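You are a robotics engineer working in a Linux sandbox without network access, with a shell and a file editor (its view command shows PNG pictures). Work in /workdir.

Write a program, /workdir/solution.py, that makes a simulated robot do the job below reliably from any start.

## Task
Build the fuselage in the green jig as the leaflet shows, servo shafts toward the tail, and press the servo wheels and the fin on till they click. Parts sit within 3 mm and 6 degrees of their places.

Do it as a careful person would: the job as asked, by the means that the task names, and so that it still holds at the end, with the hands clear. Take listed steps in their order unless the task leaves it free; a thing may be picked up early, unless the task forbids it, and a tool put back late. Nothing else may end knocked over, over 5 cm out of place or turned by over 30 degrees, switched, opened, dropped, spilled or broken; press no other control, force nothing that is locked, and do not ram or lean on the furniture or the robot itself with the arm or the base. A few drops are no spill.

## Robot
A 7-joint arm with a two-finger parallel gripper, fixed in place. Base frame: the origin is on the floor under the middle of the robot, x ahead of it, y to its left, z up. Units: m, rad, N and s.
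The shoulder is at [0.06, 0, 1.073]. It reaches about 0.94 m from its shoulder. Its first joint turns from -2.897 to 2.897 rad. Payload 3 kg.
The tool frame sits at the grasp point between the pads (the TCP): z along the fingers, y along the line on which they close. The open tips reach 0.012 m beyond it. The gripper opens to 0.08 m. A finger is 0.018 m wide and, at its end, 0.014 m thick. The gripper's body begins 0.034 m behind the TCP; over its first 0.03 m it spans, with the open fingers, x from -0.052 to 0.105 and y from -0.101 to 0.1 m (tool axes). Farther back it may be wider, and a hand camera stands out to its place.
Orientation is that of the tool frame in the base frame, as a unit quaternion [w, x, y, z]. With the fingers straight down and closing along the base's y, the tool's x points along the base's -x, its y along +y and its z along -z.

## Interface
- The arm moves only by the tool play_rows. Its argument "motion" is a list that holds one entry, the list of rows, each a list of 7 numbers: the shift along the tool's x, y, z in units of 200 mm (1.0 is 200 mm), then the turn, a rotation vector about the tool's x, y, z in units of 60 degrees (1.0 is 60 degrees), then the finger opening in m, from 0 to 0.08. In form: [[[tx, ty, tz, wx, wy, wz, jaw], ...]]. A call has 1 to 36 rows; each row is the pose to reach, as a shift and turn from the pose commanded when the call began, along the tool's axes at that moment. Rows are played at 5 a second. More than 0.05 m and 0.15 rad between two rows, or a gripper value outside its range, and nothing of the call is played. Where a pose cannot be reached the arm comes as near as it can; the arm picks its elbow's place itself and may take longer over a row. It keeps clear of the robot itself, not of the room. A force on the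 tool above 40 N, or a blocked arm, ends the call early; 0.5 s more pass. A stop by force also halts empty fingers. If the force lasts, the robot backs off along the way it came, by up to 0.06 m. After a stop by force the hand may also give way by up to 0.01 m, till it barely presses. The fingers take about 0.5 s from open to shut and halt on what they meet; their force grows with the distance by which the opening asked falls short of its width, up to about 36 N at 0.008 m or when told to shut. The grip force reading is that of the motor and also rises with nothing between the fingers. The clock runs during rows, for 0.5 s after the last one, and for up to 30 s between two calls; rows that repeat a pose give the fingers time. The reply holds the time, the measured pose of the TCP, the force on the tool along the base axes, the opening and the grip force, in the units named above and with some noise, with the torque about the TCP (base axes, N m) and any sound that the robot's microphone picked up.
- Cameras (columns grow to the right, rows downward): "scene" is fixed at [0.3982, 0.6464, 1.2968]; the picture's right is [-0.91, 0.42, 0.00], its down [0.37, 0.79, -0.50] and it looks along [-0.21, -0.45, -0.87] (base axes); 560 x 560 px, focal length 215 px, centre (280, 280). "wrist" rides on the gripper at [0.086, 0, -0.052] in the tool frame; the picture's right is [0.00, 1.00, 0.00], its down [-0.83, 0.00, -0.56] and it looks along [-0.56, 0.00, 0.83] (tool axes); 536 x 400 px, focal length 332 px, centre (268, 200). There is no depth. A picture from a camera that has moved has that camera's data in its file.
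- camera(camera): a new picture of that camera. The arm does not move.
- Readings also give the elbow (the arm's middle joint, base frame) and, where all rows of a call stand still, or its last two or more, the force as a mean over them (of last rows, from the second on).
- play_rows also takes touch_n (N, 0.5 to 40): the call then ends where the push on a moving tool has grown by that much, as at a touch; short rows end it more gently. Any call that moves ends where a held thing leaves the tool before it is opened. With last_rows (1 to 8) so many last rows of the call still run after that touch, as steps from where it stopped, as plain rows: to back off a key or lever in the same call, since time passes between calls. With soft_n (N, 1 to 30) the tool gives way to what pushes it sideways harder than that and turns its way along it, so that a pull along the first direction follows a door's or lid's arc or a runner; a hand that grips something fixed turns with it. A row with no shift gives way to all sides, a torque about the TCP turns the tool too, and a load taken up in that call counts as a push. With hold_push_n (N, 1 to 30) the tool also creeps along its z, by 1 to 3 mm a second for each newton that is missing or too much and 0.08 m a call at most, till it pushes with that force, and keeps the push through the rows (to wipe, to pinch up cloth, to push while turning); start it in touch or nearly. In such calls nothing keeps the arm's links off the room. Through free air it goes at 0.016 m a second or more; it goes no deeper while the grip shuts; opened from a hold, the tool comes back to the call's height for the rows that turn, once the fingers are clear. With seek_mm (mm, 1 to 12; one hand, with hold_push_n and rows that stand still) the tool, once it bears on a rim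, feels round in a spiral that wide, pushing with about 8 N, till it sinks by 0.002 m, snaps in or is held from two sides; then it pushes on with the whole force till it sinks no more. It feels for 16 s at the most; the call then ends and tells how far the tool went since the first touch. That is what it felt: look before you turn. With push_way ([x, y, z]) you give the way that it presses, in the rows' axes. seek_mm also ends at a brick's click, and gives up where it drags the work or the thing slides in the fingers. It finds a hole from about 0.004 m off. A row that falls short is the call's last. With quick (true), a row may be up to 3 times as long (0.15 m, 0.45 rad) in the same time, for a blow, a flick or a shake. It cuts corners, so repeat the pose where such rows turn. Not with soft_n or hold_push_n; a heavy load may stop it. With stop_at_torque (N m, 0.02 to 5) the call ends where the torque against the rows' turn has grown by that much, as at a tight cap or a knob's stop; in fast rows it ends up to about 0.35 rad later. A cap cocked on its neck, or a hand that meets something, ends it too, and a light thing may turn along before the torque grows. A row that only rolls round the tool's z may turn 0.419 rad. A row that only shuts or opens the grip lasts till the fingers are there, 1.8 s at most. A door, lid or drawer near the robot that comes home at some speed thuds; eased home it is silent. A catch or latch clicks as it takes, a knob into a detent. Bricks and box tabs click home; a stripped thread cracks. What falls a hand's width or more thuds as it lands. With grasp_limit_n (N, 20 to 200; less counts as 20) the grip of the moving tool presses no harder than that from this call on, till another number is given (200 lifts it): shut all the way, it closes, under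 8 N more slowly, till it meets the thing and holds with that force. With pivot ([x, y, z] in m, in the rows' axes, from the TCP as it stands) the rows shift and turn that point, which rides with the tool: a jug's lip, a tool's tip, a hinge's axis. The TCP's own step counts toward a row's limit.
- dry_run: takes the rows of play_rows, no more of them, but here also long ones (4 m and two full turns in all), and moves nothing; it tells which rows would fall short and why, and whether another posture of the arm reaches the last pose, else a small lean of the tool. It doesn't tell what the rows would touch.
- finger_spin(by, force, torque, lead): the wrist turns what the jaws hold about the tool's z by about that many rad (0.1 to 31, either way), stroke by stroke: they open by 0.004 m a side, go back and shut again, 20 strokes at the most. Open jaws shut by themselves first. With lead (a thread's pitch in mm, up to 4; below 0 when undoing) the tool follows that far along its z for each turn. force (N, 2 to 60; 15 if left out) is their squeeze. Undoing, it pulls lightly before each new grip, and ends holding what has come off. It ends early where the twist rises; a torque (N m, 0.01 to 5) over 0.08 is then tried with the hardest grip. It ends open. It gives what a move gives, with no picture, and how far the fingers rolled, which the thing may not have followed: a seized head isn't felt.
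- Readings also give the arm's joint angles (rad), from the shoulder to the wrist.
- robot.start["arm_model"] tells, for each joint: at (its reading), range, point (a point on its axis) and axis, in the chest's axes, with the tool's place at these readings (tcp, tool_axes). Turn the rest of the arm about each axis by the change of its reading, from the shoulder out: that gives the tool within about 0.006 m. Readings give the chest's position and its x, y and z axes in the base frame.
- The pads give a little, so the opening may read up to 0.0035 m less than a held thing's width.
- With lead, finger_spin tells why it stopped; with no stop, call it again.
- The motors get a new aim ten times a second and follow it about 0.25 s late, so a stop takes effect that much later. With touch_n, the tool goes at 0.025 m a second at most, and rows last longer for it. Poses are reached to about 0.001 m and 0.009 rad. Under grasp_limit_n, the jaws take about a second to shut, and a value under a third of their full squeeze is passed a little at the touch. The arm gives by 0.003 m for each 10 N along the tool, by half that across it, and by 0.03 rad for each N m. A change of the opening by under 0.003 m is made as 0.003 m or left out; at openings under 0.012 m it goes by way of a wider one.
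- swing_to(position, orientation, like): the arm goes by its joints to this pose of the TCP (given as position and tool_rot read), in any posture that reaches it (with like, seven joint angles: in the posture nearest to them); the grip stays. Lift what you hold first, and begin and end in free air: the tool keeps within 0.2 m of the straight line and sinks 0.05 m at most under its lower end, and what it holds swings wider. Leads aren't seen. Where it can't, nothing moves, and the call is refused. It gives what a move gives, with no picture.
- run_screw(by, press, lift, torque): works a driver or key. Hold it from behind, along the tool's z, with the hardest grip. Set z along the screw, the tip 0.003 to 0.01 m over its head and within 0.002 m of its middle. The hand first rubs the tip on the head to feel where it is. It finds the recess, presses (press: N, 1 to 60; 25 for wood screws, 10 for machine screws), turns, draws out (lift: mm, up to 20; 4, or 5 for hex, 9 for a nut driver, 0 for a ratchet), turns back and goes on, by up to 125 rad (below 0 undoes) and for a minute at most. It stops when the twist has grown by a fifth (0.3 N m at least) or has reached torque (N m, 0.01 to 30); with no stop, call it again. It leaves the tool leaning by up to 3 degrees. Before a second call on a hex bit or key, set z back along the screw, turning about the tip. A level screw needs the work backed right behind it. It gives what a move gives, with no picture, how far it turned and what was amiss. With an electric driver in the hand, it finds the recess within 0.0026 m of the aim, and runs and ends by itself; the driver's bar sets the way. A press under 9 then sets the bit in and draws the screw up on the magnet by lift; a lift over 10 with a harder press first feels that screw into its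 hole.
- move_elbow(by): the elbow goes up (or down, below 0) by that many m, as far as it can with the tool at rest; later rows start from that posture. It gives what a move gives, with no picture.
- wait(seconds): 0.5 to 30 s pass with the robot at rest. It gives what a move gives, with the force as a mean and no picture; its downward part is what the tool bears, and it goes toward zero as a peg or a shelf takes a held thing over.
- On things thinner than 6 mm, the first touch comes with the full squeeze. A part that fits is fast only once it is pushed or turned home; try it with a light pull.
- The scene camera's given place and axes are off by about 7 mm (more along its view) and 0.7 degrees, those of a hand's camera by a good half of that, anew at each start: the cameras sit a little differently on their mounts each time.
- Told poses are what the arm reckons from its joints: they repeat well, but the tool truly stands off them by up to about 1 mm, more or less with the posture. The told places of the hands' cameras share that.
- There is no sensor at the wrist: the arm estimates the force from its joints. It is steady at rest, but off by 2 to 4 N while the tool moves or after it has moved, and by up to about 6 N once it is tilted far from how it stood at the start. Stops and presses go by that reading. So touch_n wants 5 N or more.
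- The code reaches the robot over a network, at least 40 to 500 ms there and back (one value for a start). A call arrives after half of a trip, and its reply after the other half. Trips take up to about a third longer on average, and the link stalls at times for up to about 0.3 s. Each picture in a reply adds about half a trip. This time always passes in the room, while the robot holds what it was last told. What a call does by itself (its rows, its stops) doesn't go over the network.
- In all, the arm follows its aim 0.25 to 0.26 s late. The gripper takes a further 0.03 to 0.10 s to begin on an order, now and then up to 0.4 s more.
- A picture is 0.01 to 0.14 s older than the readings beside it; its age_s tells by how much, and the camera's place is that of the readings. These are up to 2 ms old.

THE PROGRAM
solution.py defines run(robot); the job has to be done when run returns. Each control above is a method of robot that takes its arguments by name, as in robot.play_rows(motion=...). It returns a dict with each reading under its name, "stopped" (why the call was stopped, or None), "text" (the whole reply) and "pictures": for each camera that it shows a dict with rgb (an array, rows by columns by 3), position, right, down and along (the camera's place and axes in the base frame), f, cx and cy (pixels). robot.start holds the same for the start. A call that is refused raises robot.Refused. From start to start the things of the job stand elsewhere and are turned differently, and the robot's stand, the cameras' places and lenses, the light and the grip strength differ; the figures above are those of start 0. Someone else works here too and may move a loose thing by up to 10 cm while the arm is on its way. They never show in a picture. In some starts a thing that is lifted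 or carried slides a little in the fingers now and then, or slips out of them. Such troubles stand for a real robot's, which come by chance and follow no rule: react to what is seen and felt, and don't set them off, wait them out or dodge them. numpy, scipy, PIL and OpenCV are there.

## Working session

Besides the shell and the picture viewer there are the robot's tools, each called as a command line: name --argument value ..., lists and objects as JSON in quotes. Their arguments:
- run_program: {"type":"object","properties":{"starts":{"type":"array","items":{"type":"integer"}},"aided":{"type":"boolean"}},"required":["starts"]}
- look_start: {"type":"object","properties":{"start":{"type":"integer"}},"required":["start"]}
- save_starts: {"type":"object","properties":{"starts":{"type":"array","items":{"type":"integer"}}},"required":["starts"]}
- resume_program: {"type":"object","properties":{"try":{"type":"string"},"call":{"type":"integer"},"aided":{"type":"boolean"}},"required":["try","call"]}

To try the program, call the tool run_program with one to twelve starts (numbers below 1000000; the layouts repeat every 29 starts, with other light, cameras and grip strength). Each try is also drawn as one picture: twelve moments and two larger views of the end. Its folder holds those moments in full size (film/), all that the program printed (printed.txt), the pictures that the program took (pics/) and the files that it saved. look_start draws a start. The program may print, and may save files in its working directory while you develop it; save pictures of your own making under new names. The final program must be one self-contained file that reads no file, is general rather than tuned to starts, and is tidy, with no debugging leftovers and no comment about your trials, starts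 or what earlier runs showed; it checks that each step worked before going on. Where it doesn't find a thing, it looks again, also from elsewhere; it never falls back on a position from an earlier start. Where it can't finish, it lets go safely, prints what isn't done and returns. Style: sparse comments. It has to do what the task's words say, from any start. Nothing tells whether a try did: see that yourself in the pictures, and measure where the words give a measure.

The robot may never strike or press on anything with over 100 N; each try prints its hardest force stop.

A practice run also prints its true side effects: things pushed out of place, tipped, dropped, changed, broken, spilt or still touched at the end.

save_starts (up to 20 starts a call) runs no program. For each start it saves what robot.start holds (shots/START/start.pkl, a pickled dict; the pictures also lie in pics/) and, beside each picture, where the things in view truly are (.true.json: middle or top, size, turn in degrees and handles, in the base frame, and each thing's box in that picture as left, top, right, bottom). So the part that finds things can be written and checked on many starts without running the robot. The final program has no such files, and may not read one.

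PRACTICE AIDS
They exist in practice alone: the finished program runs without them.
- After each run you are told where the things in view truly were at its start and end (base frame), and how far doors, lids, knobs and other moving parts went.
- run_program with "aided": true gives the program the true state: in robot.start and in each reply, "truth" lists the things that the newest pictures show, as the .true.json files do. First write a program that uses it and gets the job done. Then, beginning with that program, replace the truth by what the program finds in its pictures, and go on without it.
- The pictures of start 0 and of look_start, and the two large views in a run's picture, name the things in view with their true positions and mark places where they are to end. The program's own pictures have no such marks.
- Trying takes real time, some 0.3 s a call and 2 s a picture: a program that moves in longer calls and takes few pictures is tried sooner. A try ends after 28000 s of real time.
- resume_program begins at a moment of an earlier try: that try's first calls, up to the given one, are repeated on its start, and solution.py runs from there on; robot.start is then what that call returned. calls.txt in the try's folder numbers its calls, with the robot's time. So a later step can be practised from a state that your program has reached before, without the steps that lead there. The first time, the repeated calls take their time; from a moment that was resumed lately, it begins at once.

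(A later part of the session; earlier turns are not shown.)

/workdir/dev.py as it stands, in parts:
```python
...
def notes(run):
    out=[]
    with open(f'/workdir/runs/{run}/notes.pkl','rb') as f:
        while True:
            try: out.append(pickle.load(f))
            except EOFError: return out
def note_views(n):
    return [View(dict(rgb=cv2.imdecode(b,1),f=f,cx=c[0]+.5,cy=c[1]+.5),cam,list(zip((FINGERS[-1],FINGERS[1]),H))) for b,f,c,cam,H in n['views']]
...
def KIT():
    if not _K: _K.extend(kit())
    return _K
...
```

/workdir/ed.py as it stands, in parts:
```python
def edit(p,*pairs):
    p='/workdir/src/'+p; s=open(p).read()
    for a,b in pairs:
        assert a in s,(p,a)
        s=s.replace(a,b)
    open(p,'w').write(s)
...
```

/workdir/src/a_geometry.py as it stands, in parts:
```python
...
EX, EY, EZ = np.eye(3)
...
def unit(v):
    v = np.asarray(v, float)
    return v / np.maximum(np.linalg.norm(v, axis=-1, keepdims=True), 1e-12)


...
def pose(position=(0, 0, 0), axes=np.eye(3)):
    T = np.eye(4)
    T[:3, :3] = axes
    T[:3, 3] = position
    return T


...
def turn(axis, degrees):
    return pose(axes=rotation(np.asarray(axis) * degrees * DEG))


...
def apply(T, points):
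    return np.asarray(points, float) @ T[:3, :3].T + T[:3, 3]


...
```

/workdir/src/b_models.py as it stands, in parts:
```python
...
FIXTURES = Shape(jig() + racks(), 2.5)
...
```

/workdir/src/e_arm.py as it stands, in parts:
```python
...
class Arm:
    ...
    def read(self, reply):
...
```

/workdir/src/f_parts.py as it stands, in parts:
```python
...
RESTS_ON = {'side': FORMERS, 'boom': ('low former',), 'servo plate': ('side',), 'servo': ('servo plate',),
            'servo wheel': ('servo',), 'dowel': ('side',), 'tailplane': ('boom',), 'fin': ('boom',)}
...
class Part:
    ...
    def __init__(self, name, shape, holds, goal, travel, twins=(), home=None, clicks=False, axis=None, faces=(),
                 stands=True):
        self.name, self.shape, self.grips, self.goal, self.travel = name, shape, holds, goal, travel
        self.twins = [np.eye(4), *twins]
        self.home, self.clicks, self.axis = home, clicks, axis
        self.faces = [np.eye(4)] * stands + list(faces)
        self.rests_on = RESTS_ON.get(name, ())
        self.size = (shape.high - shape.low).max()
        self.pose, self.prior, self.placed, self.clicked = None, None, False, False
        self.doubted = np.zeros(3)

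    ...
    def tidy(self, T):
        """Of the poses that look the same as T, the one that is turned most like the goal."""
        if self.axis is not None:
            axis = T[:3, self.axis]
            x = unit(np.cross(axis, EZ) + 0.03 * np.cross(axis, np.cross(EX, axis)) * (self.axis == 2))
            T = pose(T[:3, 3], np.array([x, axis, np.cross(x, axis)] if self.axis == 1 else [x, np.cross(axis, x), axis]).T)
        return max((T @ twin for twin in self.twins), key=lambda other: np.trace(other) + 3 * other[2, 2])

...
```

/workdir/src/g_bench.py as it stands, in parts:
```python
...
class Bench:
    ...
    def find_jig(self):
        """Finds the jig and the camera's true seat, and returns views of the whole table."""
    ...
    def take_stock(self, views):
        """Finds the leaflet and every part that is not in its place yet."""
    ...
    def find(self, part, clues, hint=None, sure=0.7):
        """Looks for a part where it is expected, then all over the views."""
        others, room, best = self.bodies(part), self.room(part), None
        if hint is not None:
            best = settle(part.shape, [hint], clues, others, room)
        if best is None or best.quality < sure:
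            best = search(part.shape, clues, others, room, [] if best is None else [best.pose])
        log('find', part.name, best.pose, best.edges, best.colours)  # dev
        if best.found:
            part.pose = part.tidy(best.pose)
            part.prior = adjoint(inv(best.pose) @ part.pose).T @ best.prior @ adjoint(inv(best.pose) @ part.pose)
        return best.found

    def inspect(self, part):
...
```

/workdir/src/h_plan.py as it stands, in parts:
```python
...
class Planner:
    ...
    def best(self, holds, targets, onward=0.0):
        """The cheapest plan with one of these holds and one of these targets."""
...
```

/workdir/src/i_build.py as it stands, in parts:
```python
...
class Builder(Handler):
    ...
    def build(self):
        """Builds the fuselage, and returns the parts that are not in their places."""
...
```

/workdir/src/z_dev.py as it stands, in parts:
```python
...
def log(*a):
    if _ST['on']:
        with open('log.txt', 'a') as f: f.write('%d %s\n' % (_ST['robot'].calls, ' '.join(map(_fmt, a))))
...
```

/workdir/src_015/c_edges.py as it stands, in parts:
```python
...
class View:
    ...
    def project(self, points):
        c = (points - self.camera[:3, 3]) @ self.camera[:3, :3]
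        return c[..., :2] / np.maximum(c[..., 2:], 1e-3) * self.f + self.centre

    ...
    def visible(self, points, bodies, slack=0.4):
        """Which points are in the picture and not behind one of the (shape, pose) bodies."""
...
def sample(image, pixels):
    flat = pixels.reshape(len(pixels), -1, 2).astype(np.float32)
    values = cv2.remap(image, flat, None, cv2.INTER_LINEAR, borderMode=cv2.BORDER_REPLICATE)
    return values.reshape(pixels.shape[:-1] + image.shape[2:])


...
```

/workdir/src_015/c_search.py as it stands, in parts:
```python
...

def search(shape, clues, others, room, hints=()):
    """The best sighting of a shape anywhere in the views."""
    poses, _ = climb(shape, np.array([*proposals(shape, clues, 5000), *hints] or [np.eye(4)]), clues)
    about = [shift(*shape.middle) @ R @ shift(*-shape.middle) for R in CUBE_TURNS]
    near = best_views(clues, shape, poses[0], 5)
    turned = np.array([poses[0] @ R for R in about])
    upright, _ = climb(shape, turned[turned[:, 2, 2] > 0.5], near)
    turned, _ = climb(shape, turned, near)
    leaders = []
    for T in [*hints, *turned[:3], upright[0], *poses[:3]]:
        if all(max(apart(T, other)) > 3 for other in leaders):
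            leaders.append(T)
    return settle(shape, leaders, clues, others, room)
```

```bash
cd /workdir && cat src/h_plan.py
```

```text
# ---------------------------------------------------------------- planning a move

Hold = collections.namedtuple('Hold', 'grip twin cost opening rough')
Plan = collections.namedtuple('Plan', 'hold target opening cost')
REGRIP = 2.0
SLANTS = [(np.eye(4), 0)] + [(turn(axis, sign * angle), price) for angle, price in ((8, 0.5), (15, 1.2))
                             for axis in (EX, EY) for sign in (-1, 1)]


def upward(tool):
    """The direction nearest to straight up that runs along the pads."""
    return unit(EZ - tool[2, 1] * tool[:3, 1])


def grounded(part, attitude):
    """The part in this attitude, on the table at the origin."""
    return shift(*-apply(attitude, part.shape.middle)[:2], -part.cloud(attitude)[:, 2].min()) @ attitude


def tightness(room, part, poses, tools, widths):
    """For each of a part's poses and each tool on it: how tight it is there (inf: no room), and the opening.

    The poses differ in place and heading only.
    """
    own, first, placed = Room([part.cloud(poses[0])]), poses[0] @ tools, poses[:, None] @ tools
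    lean = np.arccos(np.clip(-first[:, 2, 2], -1, 1)) / DEG
    fine = (lean < 62) & (np.abs(first[:, 2, 1]) < 0.7)
    fine[fine] = own.gap(first[fine], PALM.corners, 4) > 2
    fine[fine] = own.gap(first[fine], PALM.cloud, 4) > 2
    fine = np.tile(fine, (len(poses), 1))
    for points in (PALM.corners, PALM.cloud):
        fine[fine] = room.gap(placed[fine], points, 4) > 2
    costs, openings = np.full(fine.shape, np.inf), np.zeros(fine.shape)
    for width in set(widths[fine.any(0)]):
        rest = fine & (widths == width)
        rest[rest] = room.gap(placed[rest], finger_points(width), 0) > 0.1
        for play, margin, price in ((7, 4, 0), (11, 2, 0.2), (7, 1, 0.4), (4.5, 1, 0.6), (3, 1, 1.2), (21, 2, 0.5)):
            opening = np.clip(width + 2 * play, 12, 80)
            free = rest.any(0)
            free[free] = own.gap(first[free], finger_points(opening - 3), 0) > 0
            fits = rest & free
            fits[fits] = room.gap(placed[fits], finger_points(opening), margin) > 0.1
            costs[fits], openings[fits] = price, opening
            rest &= ~fits
    return costs + (lean / 35) ** 2, openings


class Planner:
    """Finds grips for one part among all else that is on the bench."""

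    def __init__(self, bench, part, *ignored, built=0):
        self.bench, self.part = bench, part
        self.room = bench.room(part, *ignored, built=built)
        self.later = bench.room(part, *ignored, built=bench.parts.index(part))

    def rate(self, poses, grips, twin=np.eye(4), room=None):
        """For the part at each pose and each grip on it: how awkward it is (inf: impossible), and the opening."""
        bench, room, poses = self.bench, room or self.room, np.asarray(poses)
        tools = twin @ np.array([g.tool for g in grips])
        costs, openings = tightness(room, self.part, poses, tools, np.array([g.width for g in grips]))
        fine = np.isfinite(costs)
        if fine.any():
            hands = (poses[:, None] @ tools)[fine]
            marks = place_all(poses, self.part.marks(np.eye(4)))[np.nonzero(fine)[0]]
            costs[fine] += (bench.effort(hands) + room.hidden(marks, (hands @ bench.mount)[:, :3, 3] + 25 * EZ)
                            + np.where(off_walls(hands, PALM.corners, 16), 0, np.inf))
        return costs, openings

    def holds(self, grips, axis=EZ, skew=0):
        """The ways to take the part from where it lies.

        With a skew the pads meet it at that angle and turn it roughly square as they shut.
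        """
        part = self.part
        spin, found = turn(axis @ part.pose[:3, :3], skew), []
        for twin in part.twins if grips else ():
            pads = place_all(twin @ np.array([g.tool for g in grips]), 5 * EZ[None])[:, 0]
            twins = np.tile(spin @ twin, (len(grips), 1, 1))
            twins[:, :3, 3] += pads - pads @ spin[:3, :3].T
            (costs,), (openings,) = self.rate([part.pose], grips, twins)
            if skew and axis[2]:
                costs[self.room.gap(part.pose @ twins, part.shape.cloud[::7], 0) < -1.5] = np.inf
            found += [Hold(grip, T, cost + grip.cost + (skew / 22) ** 2 + bool(skew), opening, bool(skew))
                      for grip, T, cost, opening in zip(grips, twins, costs, openings) if np.isfinite(cost)]
        return found

    def all_holds(self):
        part = self.part
        holds = self.holds(part.grips)
        if min((hold.cost for hold in holds), default=np.inf) < 3:
            return holds
        if part.size < 90 and part.axis is None:
            holds += [hold for skew in (-40, -28, -15, 15, 28, 40) for hold in self.holds(part.grips, EZ, skew)]
        for k in (0, 1) if part.name in BOXY else ():
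            slope = math.asin(np.clip(part.pose[2, k], -1, 1)) / DEG
            if 3 < abs(slope) < 25:
                across = [grip for grip in part.grips if abs(grip.tool[k, 1]) > 0.9]
                holds += self.holds(across, unit(np.cross(EZ, part.pose[:3, k])), slope)
        return holds

    def best(self, holds, targets, onward=0.0):
        """The cheapest plan with one of these holds and one of these targets."""
        if not len(holds) or not len(targets):
            return None
        costs, openings = self.rate(targets, [hold.grip for hold in holds])
        costs = costs + [hold.cost for hold in holds] + np.reshape(onward, (-1, 1))
        i, j = np.unravel_index(costs.argmin(), costs.shape)
        return Plan(holds[j], targets[i], openings[i, j], costs[i, j]) if np.isfinite(costs[i, j]) else None

    def final_costs(self, room=None):
        """Per grip: the cost of putting the part in its place with it."""
        barred = [0 if self.part.way(g) is not None else np.inf for g in self.part.grips]
        return self.rate([self.part.goal], self.part.grips, room=room)[0][0] + barred

    def direct(self):
        grips = [g for g, cost in zip(self.part.grips, self.final_costs()) if np.isfinite(cost)]
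        return self.best(self.holds(grips), [self.part.goal])

    def home_is_free(self):
        part = self.part
        loose = Room([other.cloud() for other in self.bench.known(part)])
        if part.home is None or part is not self.bench.held and max(apart(part.pose, part.home)) < 5:
            return False
        return loose.gap([part.home], part.shape.cloud, 3)[0] > 0

    def outlook(self):
        """Works back from the goal over a bare table.

        Gives the ways to lay the part down, as (pose let go, pose at rest, cost per grip from there on),
        and per grip the cost of the rest of the way once it is held.
        """
        part, bare = self.part, Room([np.zeros((1, 3))])
        tools, widths = np.array([g.tool for g in part.grips]), np.array([g.width for g in part.grips])
        prices = np.array([g.cost for g in part.grips])

        def cost(T):
            return tightness(bare, part, T[None], tools, widths)[0][0]

        rests = [grounded(part, face) for face in part.faces]
        taking = [np.min([cost(T @ twin) for twin in part.twins], 0) + prices for T in rests]
        slants = SLANTS if len(part.faces) > 2 else SLANTS[:1]
        laying = [(T, k, cost(T) + price) for k, face in enumerate(part.faces) for slant, price in slants
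                  for T in [grounded(part, slant @ face)]]
        final = self.final_costs(self.later)
        if self.home_is_free():
            racked = self.rate([part.home], part.grips)[0][0]
            final = np.minimum(final, racked + REGRIP + (racked + prices + final).min())
        ahead = final
        for _ in range(3):
            worth = [REGRIP + (costs + ahead).min() for costs in taking]
            ahead = np.min([final, *(costs + worth[k] for _, k, costs in laying)], 0)
        return [(T, rests[k], costs + worth[k]) for T, k, costs in laying], ahead

    def onward(self, poses, ahead, most=16):
        """Per pose at rest: the cost of taking the part from there to its goal when its turn comes."""
        part, bare, costs = self.part, Room([np.zeros((1, 3))]), []
        grips = [g for g, cost in zip(part.grips, ahead) if np.isfinite(cost)]
        rest = np.array([g.cost for g in grips]) + ahead[np.isfinite(ahead)]
        for twin in part.twins[:4] if grips else ():
            free = tightness(bare, part, poses[:1] @ twin, np.array([g.tool for g in grips]), np.array([g.width for g in grips]))
            picks = varied(grips, free[0][0] + rest, most if len(poses) > 1 else 200)
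            if picks:
                costs.append((self.rate(poses, [grips[k] for k in picks], twin, self.later)[0] + rest[picks]).min(1))
        return REGRIP + np.min(costs or [np.full(len(poses), np.inf)], 0)

    def spots(self, lying, tools, count=60):
        """Places on bare table for the part as it lies at the origin, where one of the tools fits; the best first."""
        footprint = self.part.cloud(lying)[::len(self.part.shape.cloud) // 100] * (1, 1, 0)
        places = np.array([shift(x, y) for x in range(-170, 680, 15) for y in range(-230, 330, 15)])
        places = (places[:, None] @ np.array([turn(EZ, yaw) for yaw in range(0, 360, 30)])).reshape(-1, 4, 4)
        for points in (footprint[::12], footprint):
            spread = place_all(places, points)[..., :2]
            on_table = ((spread > TABLE.low[:2] + 30) & (spread < TABLE.high[:2] - 30)).all((1, 2))
            places = places[on_table & (self.room.gap(places, points, 8) >= 0)]
        hands = (places[:, None] @ lying @ tools).reshape(-1, 4, 4)
        fits = (self.room.gap(hands, PALM.corners, 4) > 2) & off_walls(hands, PALM.corners, 16)
        places = places[fits.reshape(len(places), len(tools)).any(1)]
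        reach = np.linalg.norm(self.bench.told(places)[:, :2, 3] - self.bench.arm.kinematics.point[0, :2], axis=1)
        cost = ((reach - 550) / 200) ** 2 + sum(self.room.gap(places, footprint, margin) < 0 for margin in (16, 30))
        due = next(p for p in self.bench.parts if not p.placed)
        if due is not self.part and due.pose is not None:
            cost += 3 * (np.linalg.norm(places[:, :2, 3] - due.pose[:2, 3], axis=1) < 130 + self.part.size / 2)
        picks = np.argsort(cost + RANDOM.random(len(places)))[:count]
        return places[picks], cost[picks] / 3

    def parking(self, holds):
        """The best plan that lays the part in its rack or on free ground, so that it can be taken on from there."""
        part, plans = self.part, []
        layings, ahead = self.outlook()
        if self.home_is_free():
            plans.append(self.best(holds, [part.home], self.onward(part.home[None], ahead)))
        index = [part.grips.index(hold.grip) for hold in holds]
        taking = np.array([hold.cost for hold in holds])
        layings = sorted([(T, rest, taking + costs[index]) for T, rest, costs in layings], key=lambda way: min(way[2], default=0))
        for T, rest, costs in layings[:4]:
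            mine = [holds[k] for k in varied([hold.grip for hold in holds], costs, 16)]
            if mine and costs.min() < min((plan.cost for plan in filter(None, plans)), default=np.inf) - 1:
                places, crowding = self.spots(T, np.array([hold.grip.tool for hold in mine[:6]]))
                if len(places):
                    slant = apart(pose(axes=T[:3, :3]), pose(axes=rest[:3, :3]))[1] / 13
                    plans.append(self.best(mine, places @ T, self.onward(places @ rest, ahead) + crowding + slant))
        return min(filter(None, plans), key=lambda plan: plan.cost, default=None)

    def staging(self):
        return self.parking(self.all_holds())


def varied(grips, costs, most):
    """The indices of the cheapest grips that are not much alike."""
    picks = []
    for k in np.argsort(costs)[:np.isfinite(costs).sum()]:
        tool = grips[k].tool
        if all(np.abs(tool - grips[j].tool)[:3, 3].max() > 8 or np.abs(tool - grips[j].tool)[:3, :3].max() > 0.12 for j in picks):
            picks.append(k)
        if len(picks) == most:
            break
    return picks
```

```bash
cd /workdir && cat src/i_build.py
```

```text
# ---------------------------------------------------------------- building

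SQUARING = ((252, 68), (39, 63))
BODY = (*FORMERS, 'side', 'servo plate', 'servo', 'servo wheel')
NEEDS_SQUARE = ('boom', 'servo plate', 'dowel', 'hatch')


def in_hand(shape, tool, grasped, clues, others):
    """Where a held shape is, and whether it has slid since it was grasped."""
    def sighting(T, sink=0.3, pitch=0.4):
        return Sighting(shape, T, clues, others, tool_prior(inv(tool) @ T, (0.3, 0.6, sink), (0.5, pitch, 0.5)), (6, 4, 2.5))

    def slides(pitches):
        poses = np.array([shift(*-drop * upward(tool)) @ tool @ turn(EY, pitch) @ grasped
                          for drop in np.arange(-6, 30) for pitch in pitches])
        return poses[np.argsort(-Scorer(shape, clues, 0.7, 1500)(poses))[:4]]

    firm = sighting(tool @ grasped)
    slid = max((sighting(T, 1) for T in slides([0])), key=lambda s: s.quality)
    log('  firm', firm.edges, firm.colours, 'slid', slid.edges, slid.colours, apart(firm.pose, slid.pose)[0])  # dev
    if slid.edges > firm.edges + 0.1 and slid.colours > firm.colours - 0.1:
        firm = slid
    if firm.edges < 0.35:
        slid = max((sighting(T, 1, 2) for T in slides(range(-45, 46, 3))), key=lambda s: s.quality)
        log('  pivot', slid.edges, slid.colours, apart(firm.pose, slid.pose))  # dev
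        if slid.edges > firm.edges + 0.2:
            firm = slid
    return firm.pose, max(apart(tool @ grasped, firm.pose)) > 2


class Fitting:
    """The last few centimetres of the held part's way home."""

    def __init__(self, bench, way):
        self.bench, self.arm, self.part, self.way = bench, bench.arm, bench.held, way
        # A dowel that comes in low jams in its hole; one that comes in high does not.
        self.high = 0.6 * EZ * (self.part.axis == 1)
        tree, self.bases = cKDTree(self.part.cloud(self.part.goal)), {}
        for base in bench.parts:
            if base.placed and base.name in self.part.rests_on:
                points = base.shape.cloud[tree.query(base.cloud(base.goal))[0] < 3]
                if len(points):
                    self.bases[base] = points.mean(0)

    def offsets(self):
        """How far the parts that hold this one are off their goals, where they hold it."""
        return np.array([apply(b.pose, p) - apply(b.goal, p) for b, p in self.bases.items()] or [np.zeros(3)])

    def short_of(self, distance):
        return shift(*self.offsets().mean(0) + self.high - distance * self.way) @ self.part.goal @ inv(self.bench.hold)

    def missing(self):
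        return self.way @ (self.short_of(0) - self.bench.tool)[:3, 3]

    def line_up(self):
        bench, travel = self.bench, self.part.travel
        for looks in range(5):
            if bench.sight(self.bases):
                bench.glide(shift(z=15) @ self.short_of(travel + 9))
            elif not bench.glide(self.short_of(travel + (2 if looks else 9))):
                bench.rise(15)
            elif looks:
                log('lined up', difference(self.short_of(travel + 2), bench.tool))  # dev
                return
        raise Trouble(f'the {self.part.name} cannot be lined up')

    def push(self, distance, force=9, pace=1.2):
        path = [self.short_of(d) for d in (self.missing() - 0.8, distance)]
        self.arm.follow([self.bench.told(T) for T in path], pace, touch_n=force)
        self.bench.mind_grip()
        log('pushed', self.missing(), self.arm.force, difference(self.short_of(0), self.bench.tool))  # dev

    def bear_down(self, force, **options):
        way = list(map(float, self.way @ self.bench.tool[:3, :3]))
        aim = self.arm.pose if options else self.bench.told(self.short_of(self.missing()))
        self.arm.play([aim] * 5, hold_push_n=force, push_way=way, **options)
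        self.bench.mind_grip()
        log('bore', force, options, self.missing(), self.arm.force, difference(self.short_of(0), self.bench.tool))  # dev

    def lower(self):
        short = 2.3 if self.part.clicks else 1.5
        self.push(-2.7)
        if self.missing() > short:
            self.bench.sight()
        if self.missing() > short:
            self.bear_down(10 if self.part.clicks else 12, seek_mm=3)
        return self.missing() <= max(short, min(self.part.travel - 5, 5))

    def press(self):
        """Pushes harder and harder till the part clicks, then eases off."""
        snaps, forces = self.arm.snaps, []
        down = self.lower()
        for force in (15, 20, 25, 30, 30) if down else ():
            if self.arm.snaps == snaps:
                self.bear_down(force)
                forces.append(force)
        for force in [*forces[-3::-2], 4]:
            self.bear_down(force)
        self.part.clicked = self.arm.snaps > snaps
        return down or self.part.clicked

    def thread(self):
        """Goes a little way into each hole and looks whether that has pushed the sides along."""
        for before, after in ((None, 68), (23, 10)):
            if before:
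                self.push(before, pace=3)
                self.bench.sight(self.bases)
            earlier = self.offsets()
            self.push(after)
            self.bench.sight(self.bases, 2.5)
            log('threaded', self.offsets() - earlier)  # dev
            if ((self.offsets() - earlier) @ self.way).max() > 3:
                return False
        self.push(self.offsets().mean(0) @ self.way)
        return self.missing() < 3

    def back_off(self):
        self.bench.glide(shift(*-self.way * (self.part.travel + 12 - self.missing())) @ self.bench.tool, 25)


class Handler(Bench):
    """Takes hold of parts, and puts them in or down."""

    def feel_down(self, goal, beyond, way=-EZ):
        """The slow end of a move that may end on something."""
        self.glide(shift(*beyond * way) @ goal, 7 if beyond else 10, 2)

    def grasp(self, part, hold, views):
        self.arm.set_jaw(hold.opening)
        grasp, width = part.pose @ hold.twin @ hold.grip.tool, hold.grip.width
        self.failures.append(grasp)
        self.travel(shift(*30 * upward(grasp)) @ grasp)
        view, others = self.look(), self.bodies(part)
        now = Sighting(part.shape, part.pose, self.clues([view], part), others, stiffness(0.7, 1))
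        log('pre-grasp', now.edges, now.colours, difference(part.pose, now.pose))  # dev
        if now.quality < 0.35 and not np.allclose(part.doubted, grasp[:3, 3], atol=6):
            note('moved', self, [view], part)  # dev
            part.doubted = self.failures.pop()[:3, 3]
            raise Trouble(f'the {part.name} has moved')
        part.pose = Fit(part.shape, part.pose, [*views, view], others, part.prior + stiffness(2, 2), (4, 2.5)).pose
        note('pre-grasp', self, [view], part)  # dev
        grasp = part.pose @ hold.twin @ hold.grip.tool
        up = upward(grasp)
        low = self.room(part).gap([grasp], finger_points(width), 0)[0] < 2
        if not self.glide(shift(*18 * up) @ grasp):
            raise Trouble(f'the hand met something by the {part.name}')
        self.feel_down(grasp, 5 * low, -up)
        x, _, z, _, pitch, _ = difference(self.tool, grasp)
        log('down', low, self.tool[2, 3], self.arm.force, difference(self.tool, grasp))  # dev
        if up @ (self.tool - grasp)[:3, 3] > 2.5:
            raise Trouble(f'the fingers met something by the {part.name}')
        self.arm.set_jaw(0)
        self.arm.rest()
        log('gripped', self.arm.width, width, self.arm.force, difference(self.tool, grasp))  # dev
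        if not max(width - 4, 0.7) < self.arm.width < width + (6 if hold.rough else 1.5):
            self.arm.set_jaw(hold.opening)
            raise Trouble(f'the grip on the {part.name} failed')
        self.failures.pop()
        self.held, self.held_width = part, self.arm.width
        self.hold = self.grasped = pose((x, 0, z), rotation(pitch * EY)) @ inv(hold.grip.tool)
        self.taken = Plan(hold, self.tool @ self.hold, hold.opening, 0)

    def sight(self, bases=(), play=0.5):
        """Measures the held part in the hand, and those that it is to rest on. Tells whether it slid."""
        part, view = self.held, self.look()
        tool = self.tool
        part.pose, slid = in_hand(part.shape, tool, self.grasped, self.clues([view]), self.bodies())
        log('in hand', slid, adjoint(self.hold) @ difference(tool @ self.grasped, part.pose))  # dev
        self.hold = inv(tool) @ part.pose
        if slid:
            self.grasped = self.hold
        for base in bases:
            others = self.bodies(base) + [(part.shape, part.pose)]
            fit = Fit(base.shape, base.pose, [view], others, stiffness((0.5, play, 0.2), (0.6 * play, 0.3, 0.3)), (8 * play, 2.5))
            base.pose = fit.pose
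            log('base', base.name, fit.score, difference(base.goal, base.pose))  # dev
        note('sight', self, [view], part)  # dev
        return slid

    def seat(self, plan):
        part = self.held
        fitting = Fitting(self, part.way(plan.hold.grip))
        insert = fitting.press if part.clicks else fitting.thread if part.axis == 1 else fitting.lower
        self.failures.append(fitting.short_of(0))
        self.travel(shift(z=25) @ fitting.short_of(part.travel + 9))
        for _ in range(3):
            fitting.line_up()
            if insert():
                self.failures.pop()
                self.centre()
                return self.release(plan.opening)
            fitting.back_off()
        raise Trouble(f'the {part.name} does not go in')

    def centre(self):
        """Takes up the play that the held part, and all that it sits in, has in the jig."""
        for _ in range(2):
            middle = self.held.shape.middle
            off = (apply(self.held.goal, middle) - apply(self.tool @ self.hold, middle)) * (1, 1, 0)
            log('centre', off)  # dev
            if np.linalg.norm(off) < 1 or not self.glide(shift(*off) @ self.tool, 8, 1):
                return

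    def release(self, opening):
        self.held.pose, self.held = self.tool @ self.hold, None
        self.arm.set_jaw(opening)
        self.rise(30)

    def set_down(self, plan):
        part = self.held
        self.failures.append(plan.target @ inv(self.hold))
        self.travel(shift(z=40) @ plan.target @ inv(self.hold))
        self.failures.pop()
        self.sight()
        self.glide(shift(z=15) @ plan.target @ inv(self.hold))
        self.feel_down(plan.target @ inv(self.hold), 5)
        log('set down', difference(plan.target, self.tool @ self.hold))  # dev
        self.release(plan.opening)
        part.pose = levelled(part.shape, part.pose)

    def let_go(self):
        """Frees the hand after a step that went wrong. What it holds is parked, or put back where it was."""
        for attempt in range(3):
            try:
                if self.held:
                    self.set_down(attempt < 2 and Planner(self, self.held).parking([self.taken.hold]) or self.taken)
                return self.rise(30 * (self.tool[2, 3] < 110))
            except Exception as trouble:
                log('TROUBLE again', trouble)  # dev
                print('Setback:', trouble)
        if self.held:
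            self.arm.follow([self.told(shift(z=-self.tool[2, 3]) @ self.tool)], 3, touch_n=7)
            self.release(self.held_width + 14)

    def upright_tool(self, position, yaws):
        """The easiest pose with the fingers down at a place."""
        tools = np.array([shift(*position) @ turn(EZ, yaw) @ DOWN for yaw in yaws])
        return tools[(self.effort(tools) + 9 * (self.room().gap(tools, PALM.cloud, 4) < 2)).argmin()]

    def thumb(self, part):
        """Presses a part that has not clicked yet with the shut fingertips."""
        cloud = part.cloud()
        top = cloud[cloud[:, 2] > cloud[:, 2].max() - 1].mean(0)
        tool = self.upright_tool(top + TIP * EZ, range(0, 360, 45))
        self.arm.set_jaw(0)
        self.travel(shift(z=8) @ tool)
        self.feel_down(tool, 4)
        snaps = self.arm.snaps
        for force in (15, 20, 25, 30, 30):
            if self.arm.snaps == snaps:
                self.arm.play([self.told(shift(z=self.tool[2, 3] - tool[2, 3]) @ tool)] * 5, hold_push_n=force)
        self.arm.follow([self.told(shift(z=40) @ self.tool)], 8)
        part.clicked = self.arm.snaps > snaps

    def square(self):
        """Shuts the jaws to the fuselage's width at both ends, which stands its sides up and centres it."""
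        for x, z in SQUARING:
            tool = self.upright_tool((x, 0, z), (0, 180))
            self.arm.set_jaw(80)
            self.travel(shift(z=35) @ tool)
            self.look()
            for y in (0, 2.5, -2.5):
                self.glide(shift(0, y, 20) @ tool)
                if self.glide(shift(y=y) @ tool, 7, 2):
                    for left, jaw in enumerate((76, 72.5, 69, 65.5), -3):
                        self.arm.set_jaw(jaw)
                        if y:
                            self.glide(shift(y=-y * left / 3) @ tool, 10, 1)
                    log('squared', x, y, self.arm.width, self.arm.force)  # dev
                    break
            self.arm.set_jaw(80)
            self.rise(35)
        for part in self.parts:
            if part.placed and part.name in BODY:
                x, _, z = apply(part.pose, part.shape.middle) - apply(part.goal, part.shape.middle)
                part.pose = shift(x, 0, z) @ part.goal


class Builder(Handler):
    """Takes the parts one by one and puts them in their places."""

    def remeasure(self, part, views):
        """Finds a part near its place, trying the ways in which it has play. Tells whether it is seen."""
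        clues, others = best_views(self.clues(views, part), part.shape, part.pose), self.bodies(part)
        guesses = [part.pose] + [shift(y=y) @ part.goal for y in (range(-9, 10, 3) if part.axis == 1 else (-2.5, 0, 2.5))]
        if part.name == 'side':
            guesses += [T @ turn(EX, -4 * np.sign(part.goal[1, 3])) for T in guesses[1:]]
        seen = max((Sighting(part.shape, T, clues, others, stiffness(1.5, 2)) for T in guesses), key=lambda s: s.quality)
        part.pose = part.tidy(seen.pose)
        log('check', part.name, seen.edges, seen.colours, difference(part.goal, part.pose))  # dev
        return seen.found

    def check(self, part):
        """Tells whether the part is seen in its place."""
        views = [self.look()]
        self.aim_camera(part.marks(part.goal), 160 + 0.35 * part.size, 0, 40, part)
        views.append(self.look())
        found = self.remeasure(part, views)
        note('check', self, views, part)  # dev
        return found and part.within(2.2, 4.5)

    def nudge(self, part, views):
        """Shifts a part that sits a little off, without lifting it."""
        hold = min(Planner(self, part).holds(part.grips), key=lambda h: h.cost, default=None)
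        if hold is None:
            raise Trouble(f'the {part.name} cannot be gripped')
        self.grasp(part, hold, views)
        self.centre()
        self.release(hold.opening)

    def carry(self, part, plan, views):
        """Takes the part to the plan's target, which is its place or one on the way there."""
        home = np.allclose(plan.target, part.goal)
        log('plan' if home else 'aside', part.name, plan.target, plan.hold.grip.tool, plan.hold.grip.width, plan.hold.opening, plan.opening, plan.hold.rough, plan.cost)  # dev
        threaded = part.threaded()
        self.grasp(part, plan.hold, views)
        if threaded:
            Fitting(self, -np.sign(self.tool[1, 3]) * EY).back_off()
        self.rise(25)
        if home:
            self.seat(plan)
            part.placed = self.check(part) and part.clicked == part.clicks
        else:
            self.set_down(plan)

    def move_aside(self, part):
        views = self.inspect(part)
        plan = Planner(self, part).staging()
        return self.carry(part, plan, views) if plan else self.make_room(part)

    def make_room(self, part):
        """Moves the nearest loose thing that keeps the hand from the part."""
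        tree = cKDTree(part.cloud()[:, :2])
        distances = {other: tree.query(other.cloud()[::9, :2])[0].min() for other in self.known(part) if not other.placed}
        for other in sorted(distances, key=distances.get)[:4]:
            planner = Planner(self, part, other)
            if distances[other] < 110 and (planner.direct() or planner.staging()) and Planner(self, other).staging():
                return self.move_aside(other)
        raise Trouble(f'the {part.name} cannot be gripped')

    def in_the_way(self, part):
        """The loose parts that lie on this one, or where an earlier part has to go."""
        below, blockers = Room([part.cloud()]), []
        for other in self.known(part):
            points = other.cloud()[::3]
            under = below.height(points, 1)
            covers = (under > 0).sum() > 3 and np.median((points[:, 2] - under)[under > 0]) > 0
            sites = [p.cloud(p.goal) for p in self.parts[:self.parts.index(other)] if not p.placed]
            high = [(site, points[points[:, 2] > site[:, 2].min() - 4]) for site in sites]
            if not other.placed and (covers or any(
                    (cKDTree(site[:, :2]).query(mine[:, :2])[0] < 6).any() for site, mine in high)):
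                blockers.append(other)
        return blockers

    def shut_in(self, part):
        """The loose parts that the hand gets at now, but not once this one is in its place."""
        site, later = cKDTree(part.cloud(part.goal)[:, :2]), self.parts.index(part) + 1
        near = [p for p in self.known(part) if not p.placed and site.query(p.cloud()[::9, :2])[0].min() < 90]
        return [p for p in near if not Planner(self, p, built=later).all_holds() and Planner(self, p).staging()]

    def advance(self, part):
        """One step toward having the part in its place."""
        blockers = part.pose is not None and self.in_the_way(part) or self.shut_in(part)
        if blockers:
            return self.move_aside(max(blockers, key=lambda p: p.cloud()[:, 2].min()))
        views = self.inspect(part)
        if part.seated():
            if part.clicks and not part.clicked:
                self.thumb(part)
            elif part.within(2.2, 5):
                part.placed = True
            else:
                self.nudge(part, views)
            return
        planner = Planner(self, part)
        plan = planner.direct()
        misfit = part.error()[0] < 25 and part.name in NEEDS_SQUARE
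        if plan is None or plan.cost > 7 or misfit:
            detour = planner.staging()
            plan = detour if detour and (plan is None or misfit or detour.cost < plan.cost - 1) else plan
        if plan is None:
            return self.make_room(part)
        if part.name in NEEDS_SQUARE and np.allclose(plan.target, part.goal) and not misfit:
            self.square()
        self.carry(part, plan, views)

    def attempt(self, step, *arguments):
        """Runs a step, and frees the hand if it goes wrong. Tells whether it worked."""
        try:
            step(*arguments)
            return True
        except Exception as trouble:
            log('TROUBLE', trouble, '' if isinstance(trouble, Trouble) else traceback.format_exc())  # dev
            print('Setback:', trouble)
            self.setbacks += 1
            self.let_go()
            return False

    def place(self, part):
        self.setbacks = 0
        for _ in range(16):
            if part.placed or self.setbacks > 6:
                break
            checkpoint(self, part)  # dev
            self.attempt(self.advance, part)
        return part.placed

    def review(self):
        """Looks over the whole fuselage and returns the parts that are out of place."""
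        views = [self.register(*shot) for shot in self.tour(REVIEW)]
        for part in self.parts:
            self.remeasure(part, views)
        note('review', self, views, part)  # dev
        return [part for part in self.parts if not part.within(2.2, 4.5)]

    def build(self):
        """Builds the fuselage, and returns the parts that are not in their places."""
        if self.leaflet is None:  # dev
            self.take_stock(self.find_jig())
        if not all(self.place(part) for part in self.parts):
            return [part for part in self.parts if not part.placed]
        checkpoint(self, self.parts[-1])  # dev
        for _ in range(3):
            astray = self.review()
            log('astray', [p.name for p in astray])  # dev
            if not astray:
                return []
            if any(part.name in BODY for part in astray):
                self.attempt(self.square)
            for part in astray:
                if part.name in ('dowel', 'hatch', 'fin', 'tailplane'):
                    part.placed = False
                    self.place(part)
        return [part for part in self.review() if not part.within(3, 6)]


def run(robot):
    builder = restore(robot) or Builder(robot)  # dev
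    if dev_build(builder): return  # dev
    try:
        missing = builder.build()
    except Exception as trouble:
        print('Stopped:', trouble)
        missing = [part for part in builder.parts if not part.placed]
        builder.let_go()
    print('Not done: ' + ', '.join(part.name for part in missing) if missing else 'The fuselage is built.')
```

```bash
cd /workdir && cat src/z_dev.py build.py tmp/lab.py lg.sh ed.py
```

```text
import os, pickle, time, glob, traceback
_ST = {'robot': None, 'pics': 0, 't0': time.time(), 'on': False}
def _fmt(a):
    if isinstance(a, np.ndarray) and a.shape == (4, 4):
        return '(%.1f %.1f %.1f|%.1f %.1f %.1f)' % (*a[:3, 3], *Rotation.from_matrix(a[:3, :3]).as_euler('ZYX', degrees=True))
    if isinstance(a, np.ndarray) and a.shape == (6,):
        return '[%.1f %.1f %.1f|%.1f %.1f %.1f]' % (*a[:3], *a[3:] / DEG)
    if isinstance(a, np.ndarray): return str(a.round(1).tolist())
    if isinstance(a, (float, np.floating)): return '%.2f' % a
    if isinstance(a, tuple): return '(' + ' '.join(map(_fmt, a)) + ')'
    return str(a).replace('\n', ' / ')
def log(*a):
    if _ST['on']:
        with open('log.txt', 'a') as f: f.write('%d %s\n' % (_ST['robot'].calls, ' '.join(map(_fmt, a))))
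def note(label, bench, views, part):
    if not _ST['on']: return
    rec = dict(label=label, call=_ST['robot'].calls, part=bench.parts.index(part), leaflet=bench.leaflet, mount=bench.mount, jig=bench.jig,
               poses=[p.pose for p in bench.parts], hold=bench.hold if bench.held else None, grasped=getattr(bench, 'grasped', None), tool=bench.tool,
               views=[(cv2.imencode('.png', v.rgb)[1], v.f, v.centre, v.camera, [T for s, T in v.hand]) for v in views])
    with open('notes.pkl', 'ab') as f: pickle.dump(rec, f)
class _Spy:
    def __init__(s, robot): s.r, s.calls, s.start, s.Refused, s.clock, s.truth = robot, 0, robot.start, robot.Refused, 0, None
    def __getattr__(s, name):
        def call(**k):
            s.calls += 1
            r = getattr(s.r, name)(**k); s.clock = r.get('clock', s.clock)
            if r.get('truth') is not None:
                with open('truth.pkl', 'ab') as f: pickle.dump((s.calls, r['truth']), f)
            why = (r.get('stopped') or '').split(':', 1)[-1].split(';')[0].strip()
            why = 'TOUCH' if 'as much as was asked' in why else why[:70]
            if why or r.get('heard'): log('!!', name, why, r.get('heard') or '')
            return r
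        return call
def checkpoint(b, part):
    b.arm.rest()
    r = _ST['robot']
    log('=====', b.parts.index(part), part.name, 'clock', r.clock, 'cpu', time.process_time(), 'real', time.time() - _ST['t0'])
    st = dict(calls=r.calls, clock=r.clock, pos=b.arm.pose, kin=dict(b.arm.kinematics.__dict__), jaw=b.arm.jaw,
              bench={k: getattr(b, k) for k in ('mount', 'jig', 'drift', 'leaflet')}, parts=[(p.pose, p.placed) for p in b.parts], clicked=[p.clicked for p in b.parts])
    pickle.dump(st, open('state%04d.pkl' % r.calls, 'wb'))
    if os.path.exists('/workdir/STOP') and eval(open('/workdir/STOP').read(), dict(i=b.parts.index(part), c=r.calls)): raise _Stop
class _Stop(BaseException): pass
def restore(robot):
    spy = _ST['robot'] = _Spy(robot); _ST['on'] = True
    if robot.start.get('clock', 0) < 1: return Builder(spy)
    for f in sorted(glob.glob('/workdir/runs/*/state*.pkl'))[::-1]:
        st = pickle.load(open(f, 'rb'))
        if abs(st['clock'] - robot.start['clock']) < 1.0 and np.abs(st['pos'][:3, 3] - np.array(robot.start['position']) * 1000).max() < 0.35: break
    else: raise RuntimeError('no state')
    b = Builder.__new__(Builder); b.arm = Arm.__new__(Arm); b.arm.robot = spy; spy.calls = st['calls']
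    b.arm.kinematics = Kinematics.__new__(Kinematics); b.arm.kinematics.__dict__.update(st['kin']); b.arm.snaps = 0; b.arm.read(robot.start); b.arm.jaw = st['jaw']
    b.__dict__.update(st['bench']); b.parts = kit(); b.held = b.hold = None; b.failures, b.setbacks = [], 0
    for p, (T, placed) in zip(b.parts, st['parts']): p.pose, p.placed = T, placed
    for p, c in zip(b.parts, st.get('clicked', [p.placed for p in b.parts])): p.clicked = c
    return b
def dev_build(b):
    try: m = b.build(); log('RESULT', [p.name for p in m]); print('RESULT', [p.name for p in m])
    except _Stop: pass
    return True
import glob,sys
final=len(sys.argv)>1 and sys.argv[1]=='final'
out=''
for f in sorted(glob.glob('/workdir/src/*.py')):
    s=open(f).read()
    if final:
        if 'z_dev' in f: continue
        s=s.replace('builder = restore(robot) or Builder(robot)  # dev','builder = Builder(robot)')
        s=''.join(l for l in s.splitlines(True) if not l.rstrip().endswith('# dev'))
    out+=s
compile(out,'solution.py','exec')
open('/workdir/solution.py','w').write(out); print(len(out.splitlines()),'lines')
exec(open('/workdir/dev.py').read())
K=KIT(); ims=[]; labs=[]
def unroll(view,p,T,side,others):
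    h=p.shape.high; xs=np.arange(-h[0]+2,h[0]-1.9,0.25); zs=np.arange(h[2]-2,-h[2]+1.9,-0.25)
    X,Z=np.meshgrid(-side*xs,zs); P=apply(T,np.dstack([X,np.full(X.shape,side*h[1]),Z]))
    facing=unit(view.camera[:3,3]-T[:3,3])@T[:3,1]*side
    return sample(view.rgb,view.project(P)),facing
for run in sorted(glob.glob('/workdir/runs/015_*')):
    for n in notes(os.path.basename(run)):
        if n['label']=='inspect' and n['part'] in (0,1):
            for v in note_views(n):
                for side in (-1,1):
                    im,f=unroll(v,K[n['part']],n['poses'][n['part']],side,[])
                    if f>0.25: ims.append((n['part'],run[-7:],f,im))
import itertools
for k,H in ((0,113),(1,153)):
    L=[cv2.putText(np.ascontiguousarray(norm(im[...,::-1])),'%.2f'%f,(0,10),0,0.35,(0,0,255)) for kk,r,f,im in ims if kk==k][:(24 if k==0 else 32)]
    c=6 if k==0 else 16
    L+= [np.zeros_like(L[0])]*(-len(L)%c)
    labs.append(np.vstack([np.hstack(L[i:i+c]) for i in range(0,len(L),c)]))
W=max(l.shape[1] for l in labs)
cv2.imwrite('/workdir/tmp/a.png',np.vstack([np.pad(l,((0,4),(0,W-l.shape[1]),(0,0))) for l in labs]))
#!/bin/bash
# lg.sh run [from] [to]
awk -v a=${2:-38} -v b=${3:-99999} '$1>=a && $1<=b' /workdir/runs/$1/log.txt | grep -v drift | sed -e 's/play_rows stopped in row [0-9]*: the force on the tool changed by as much as was asked.*got/TOUCH/' -e 's/ \[\]$//' -e 's/-0\.0\b/0/g; s/\b0\.0\b/0/g; s/\b0\./\./g' | cut -c1-${W:-170}
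def edit(p,*pairs):
    p='/workdir/src/'+p; s=open(p).read()
    for a,b in pairs:
        assert a in s,(p,a)
        s=s.replace(a,b)
    open(p,'w').write(s)
def between(p,a,b,new):
    p='/workdir/src/'+p; s=open(p).read(); i=s.index(a); j=s.index(b,i) if b else len(s)
    open(p,'w').write(s[:i]+new+s[j:])
```

```bash
cd /workdir && cat > tmp/e1.py <<'EOF'
import sys; sys.path.insert(0,'/workdir')
from ed import *
edit('c_search.py',('''def search(shape, clues''','''def label_upright(shape, T, views, others):
    """From -1 to 1: how clearly the bold heading of a box's label is toward its top."""
    x, y, z = shape.high
    u, v = np.meshgrid(np.arange(3 - x, x - 3, 0.4), np.linspace(3 - z, z - 3, int(5 * z)))
    band = np.sign(v) * (np.abs(v) > z - 14)
    lead, total = 0.0, 0.004
    for view, sign in itertools.product(views, (-1, 1)):
        points = apply(T, np.dstack([u, np.full(u.shape, sign * y), v]))
        facing = sign * unit(view.camera[:3, 3] - T[:3, 3]) @ T[:3, 1]
        if facing > 0.2:
            shown = view.visible(points.reshape(-1, 3), others).reshape(u.shape)
            light = np.log(sample(view.smooth[..., 1], view.project(points)) + 10)
            ink = cv2.morphologyEx(light, cv2.MORPH_BLACKHAT, np.ones((1, 13))) * (shown & shown[::-1]) * facing
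            lead, total = lead + (ink * band).mean(), total + (ink * band ** 2).mean()
    return lead / total


def search(shape, clues'''))
edit('g_bench.py',('''        if best.found:
            part.pose = part.tidy(best.pose)
''','''        if best.found:
            part.pose = part.tidy(best.pose)
            if part.labelled and label_upright(part.shape, part.pose, [c.view for c in clues], others) < -0.12 * part.pose[2, 2]:
                part.pose = part.tidy(part.pose @ turn(EY, 180))
'''))
edit('f_parts.py',('''        self.rests_on = RESTS_ON.get(name, ())
''','''        self.rests_on, self.labelled = RESTS_ON.get(name, ()), name in ('battery', 'receiver')
'''))
EOF
python3 tmp/e1.py; cat dev.py; cat > tmp/lab2.py <<'EOF'
exec(open('/workdir/dev.py').read())
K=KIT()
for run in sorted(glob.glob('/workdir/runs/01[2-5]_*')):
    try: N=notes(os.path.basename(run))
    except Exception as e: continue
    for n in N:
        if n['label']=='inspect' and n['part'] in (0,1):
            p=K[n['part']]; T=n['poses'][n['part']]
            others=[(FIXTURES,np.eye(4))]+[(K[i].shape,P) for i,P in enumerate(n['poses']) if P is not None and i!=n['part']]
            vs=note_views(n)
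            print(run[-11:],p.name,'up %.2f'%T[2,2],'%.2f'%label_upright(p.shape,T,vs,others),['%.2f'%label_upright(p.shape,T,[v],others) for v in vs])
EOF
export OMP_NUM_THREADS=1 PYTHONWARNINGS=ignore; python3 tmp/lab2.py
```

```text
import sys,os,glob,pickle,json,time
sys.path.insert(0,'/workdir')
for f in sorted(glob.glob('/workdir/src/*.py')): exec(compile(open(f).read(),f,'exec'))
from mont import mont,norm
def things(i):
    t=json.load(open(f'/workdir/shots/{i}/pics/000_scene.true.json'))['things']
    tw=json.load(open(f'/workdir/shots/{i}/pics/000_wrist.true.json'))['things']
    for x in tw:
        if not any(y['name']==x['name'] and y['centre']==x['centre'] for y in t): t.append(x)
    return t
def true_jig(t):
    F=[x for x in t if x['name'] in('forked former','firewall','low former','window former')]
    X={'forked former':-15,'firewall':97,'low former':209,'window former':321}
    R=turn(EZ,F[0]['yaw']-90)
    o=np.mean([np.array(x['centre'])*1000-apply(R,(X[x['name']],105,0)) for x in F],0); o[2]=740
    return pose(o)@R
def draw(view,bodies,s=3,crop=None,others=(),col=(0,255,0)):
    im=cv2.resize(norm(view.rgb[...,::-1]),None,fx=s,fy=s,interpolation=cv2.INTER_CUBIC); allp=[]
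    for k,(sh,T) in enumerate(bodies):
        t=Trace(view,sh,T,[b for j,b in enumerate(bodies) if j!=k]+list(others),most=5000)
        for p,a,r in zip(t.pixels,t.along,t.rim):
            q=(p+.5)*s-.5; allp.append(q)
            if col is None: continue
            cv2.line(im,tuple(((q-a*1.2)*16).astype(int)),tuple(((q+a*1.2)*16).astype(int)),col if r else (0,255,255),1,cv2.LINE_AA,4)
    if crop:
        c=(np.min(allp,0)+np.max(allp,0))/2 if allp else np.zeros(2); w,h=(crop,crop) if np.isscalar(crop) else crop
        x=int(np.clip(c[0]-w/2,0,max(im.shape[1]-w,0))); y=int(np.clip(c[1]-h/2,0,max(im.shape[0]-h,0))); im=im[y:y+h,x:x+w]
    return im
def ypr(T): return '(%.1f %.1f %.1f | %.1f %.1f %.1f)'%(*T[:3,3],*Rotation.from_matrix(T[:3,:3]).as_euler('ZYX',degrees=True))
def hand_at(mount,jaw): return [(FINGERS[s],inv(mount)@shift(y=s*jaw/2)) for s in (-1,1)]
class Data:
    def __init__(s,n):
        d=sorted(glob.glob(f'/workdir/runs/01[0-9]_start{n}/log.pkl'))[0]
        L=s.L=pickle.load(open(d,'rb')); s.J,s.M,cams=pickle.load(open(d.replace('log','cal'),'rb')); s.n=n
        allv=L['views']+[v for t,c in L['close'] for v in c]
        V=[None if v is None else View(v[1],c,hand_at(s.M,80)) for v,c in zip(allv,cams)]
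        k=len(L['views']); s.survey=V[:k]; s.things=[t for t in L['things'] if 'yaw' in t]
        for t in s.things: t['at']=apply(inv(s.J),np.array(t['centre'])*1000); t['hd']=(t['yaw']-heading(s.J)+180)%360-180
        s.close=[(t,[v for v in V[k+2*i:k+2*i+2] if v is not None]) for i,(t,c) in enumerate(L['close'])]
        for t,_ in s.close: t['at']=apply(inv(s.J),np.array(t['centre'])*1000); t['hd']=(t['yaw']-heading(s.J)+180)%360-180
def crop(view,p,mm=40,out=160):
    c=view.project(np.array(p,float)); r=mm*view.f/np.linalg.norm(view.camera[:3,3]-p); s=out/(2*r)
    return cv2.warpAffine(norm(view.rgb[...,::-1]),np.array([[-s,0,out/2+s*c[0]],[0,-s,out/2+s*c[1]]]),(out,out),flags=cv2.INTER_CUBIC)
def notes(run):
    out=[]
    with open(f'/workdir/runs/{run}/notes.pkl','rb') as f:
        while True:
            try: out.append(pickle.load(f))
            except EOFError: return out
def note_views(n):
    return [View(dict(rgb=cv2.imdecode(b,1),f=f,cx=c[0]+.5,cy=c[1]+.5),cam,list(zip((FINGERS[-1],FINGERS[1]),H))) for b,f,c,cam,H in n['views']]
_K=[]
def KIT():
    if not _K: _K.extend(kit())
    return _K
def note_bodies(n,*without): return [(FIXTURES,np.eye(4))]+[(LEAFLET,n['leaflet'])]+[(p.shape,T) for i,(p,T) in enumerate(zip(KIT(),n['poses'])) if T is not None and i not in without]
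def truths(run):
    out={}
    with open(f'/workdir/runs/{run}/truth.pkl','rb') as f:
        while True:
            try: c,t=pickle.load(f); out[c]=t
            except EOFError: return out
012_start12 battery up 1.00 0.40 ['0.00', '0.40']
012_start12 receiver up 1.00 0.39 ['0.19', '0.39']
/012_start2 battery up 1.00 0.39 ['0.29', '0.39']
/012_start2 receiver up 1.00 0.37 ['0.37', '0.21']
/012_start2 receiver up 1.00 0.39 ['0.39', '0.25']
/012_start2 receiver up 0.00 -0.30 ['0.00', '-0.30']
/012_start4 battery up 1.00 0.41 ['0.36', '0.38']
/012_start4 receiver up 1.00 0.47 ['0.00', '0.47']
013_start12 battery up 1.00 0.42 ['0.00', '0.42']
013_start12 receiver up 1.00 0.37 ['0.27', '0.32']
013_start21 battery up 1.00 0.35 ['0.29', '0.33']
013_start21 receiver up 1.00 0.44 ['0.44', '0.00']
/013_start4 battery up 1.00 0.41 ['0.37', '0.38']
/013_start4 receiver up 1.00 0.42 ['0.00', '0.42']
015_start10 battery up 1.00 0.43 ['0.25', '0.46']
015_start10 receiver up 1.00 0.43 ['0.40', '0.41']
015_start15 battery up 1.00 0.49 ['0.49', '0.00']
015_start15 battery up 0.00 0.52 ['0.52', '0.50']
015_start15 battery up 0.00 0.48 ['0.44', '0.50']
015_start15 battery up 0.06 0.52 ['0.52', '0.50']
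015_start15 battery up 0.00 -0.48 ['-0.51', '-0.43']
015_start15 battery up -0.00 0.48 ['0.50', '0.44']
015_start15 battery up 0.00 0.48 ['0.50', '0.44']
015_start15 battery up -0.00 0.48 ['0.51', '0.43']
015_start22 battery up 1.00 0.37 ['0.00', '0.37']
/015_start5 battery up 1.00 0.42 ['0.40', '0.41']
/015_start5 receiver up 1.00 0.34 ['0.26', '0.33']
/015_start6 battery up 1.00 0.33 ['0.17', '0.35']
/015_start6 receiver up 0.98 0.48 ['0.41', '0.48']
/015_start8 battery up 1.00 0.19 ['0.00', '0.19']
/015_start8 battery up 1.00 0.13 ['0.00', '0.13']
/015_start8 battery up 1.00 0.03 ['0.00', '0.03']
/015_start8 battery up 1.00 0.22 ['0.00', '0.22']
/015_start8 battery up 1.00 0.06 ['0.00', '0.06']
/015_start8 battery up 1.00 0.17 ['0.00', '0.17']
/015_start8 battery up 1.00 0.09 ['0.00', '0.09']
/015_start8 battery up 1.00 0.20 ['0.00', '0.20']
/015_start8 battery up 1.00 0.02 ['0.00', '0.02']
/015_start8 battery up 1.00 0.24 ['0.00', '0.24']
/015_start8 battery up 1.00 0.11 ['0.00', '0.11']
/015_start8 battery up 1.00 0.20 ['0.00', '0.20']
/015_start8 battery up 1.00 0.11 ['0.00', '0.11']
/015_start8 battery up 1.00 0.21 ['0.00', '0.21']
/015_start9 battery up 1.00 0.40 ['0.00', '0.40']
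/015_start9 receiver up 1.00 0.49 ['0.48', '0.40']
```

```bash
cd /workdir && cat > tmp/e1.py <<'EOF'
import sys; sys.path.insert(0,'/workdir')
from ed import *
edit('i_build.py',('''        if self.leaflet is None:  # dev
            self.take_stock(self.find_jig())
''',''),('''    try:
        missing = builder.build()
''','''    try:
        builder.take_stock(builder.find_jig())
        missing = builder.build()
'''))
edit('z_dev.py',('''    try: m = b.build()''','''    if b.leaflet is None: b.take_stock(b.find_jig())
    try: m = b.build()'''))
EOF
python3 tmp/e1.py && python3 build.py && ls STOP
```

```text
2300 lines
ls: cannot access 'STOP': No such file or directory
```

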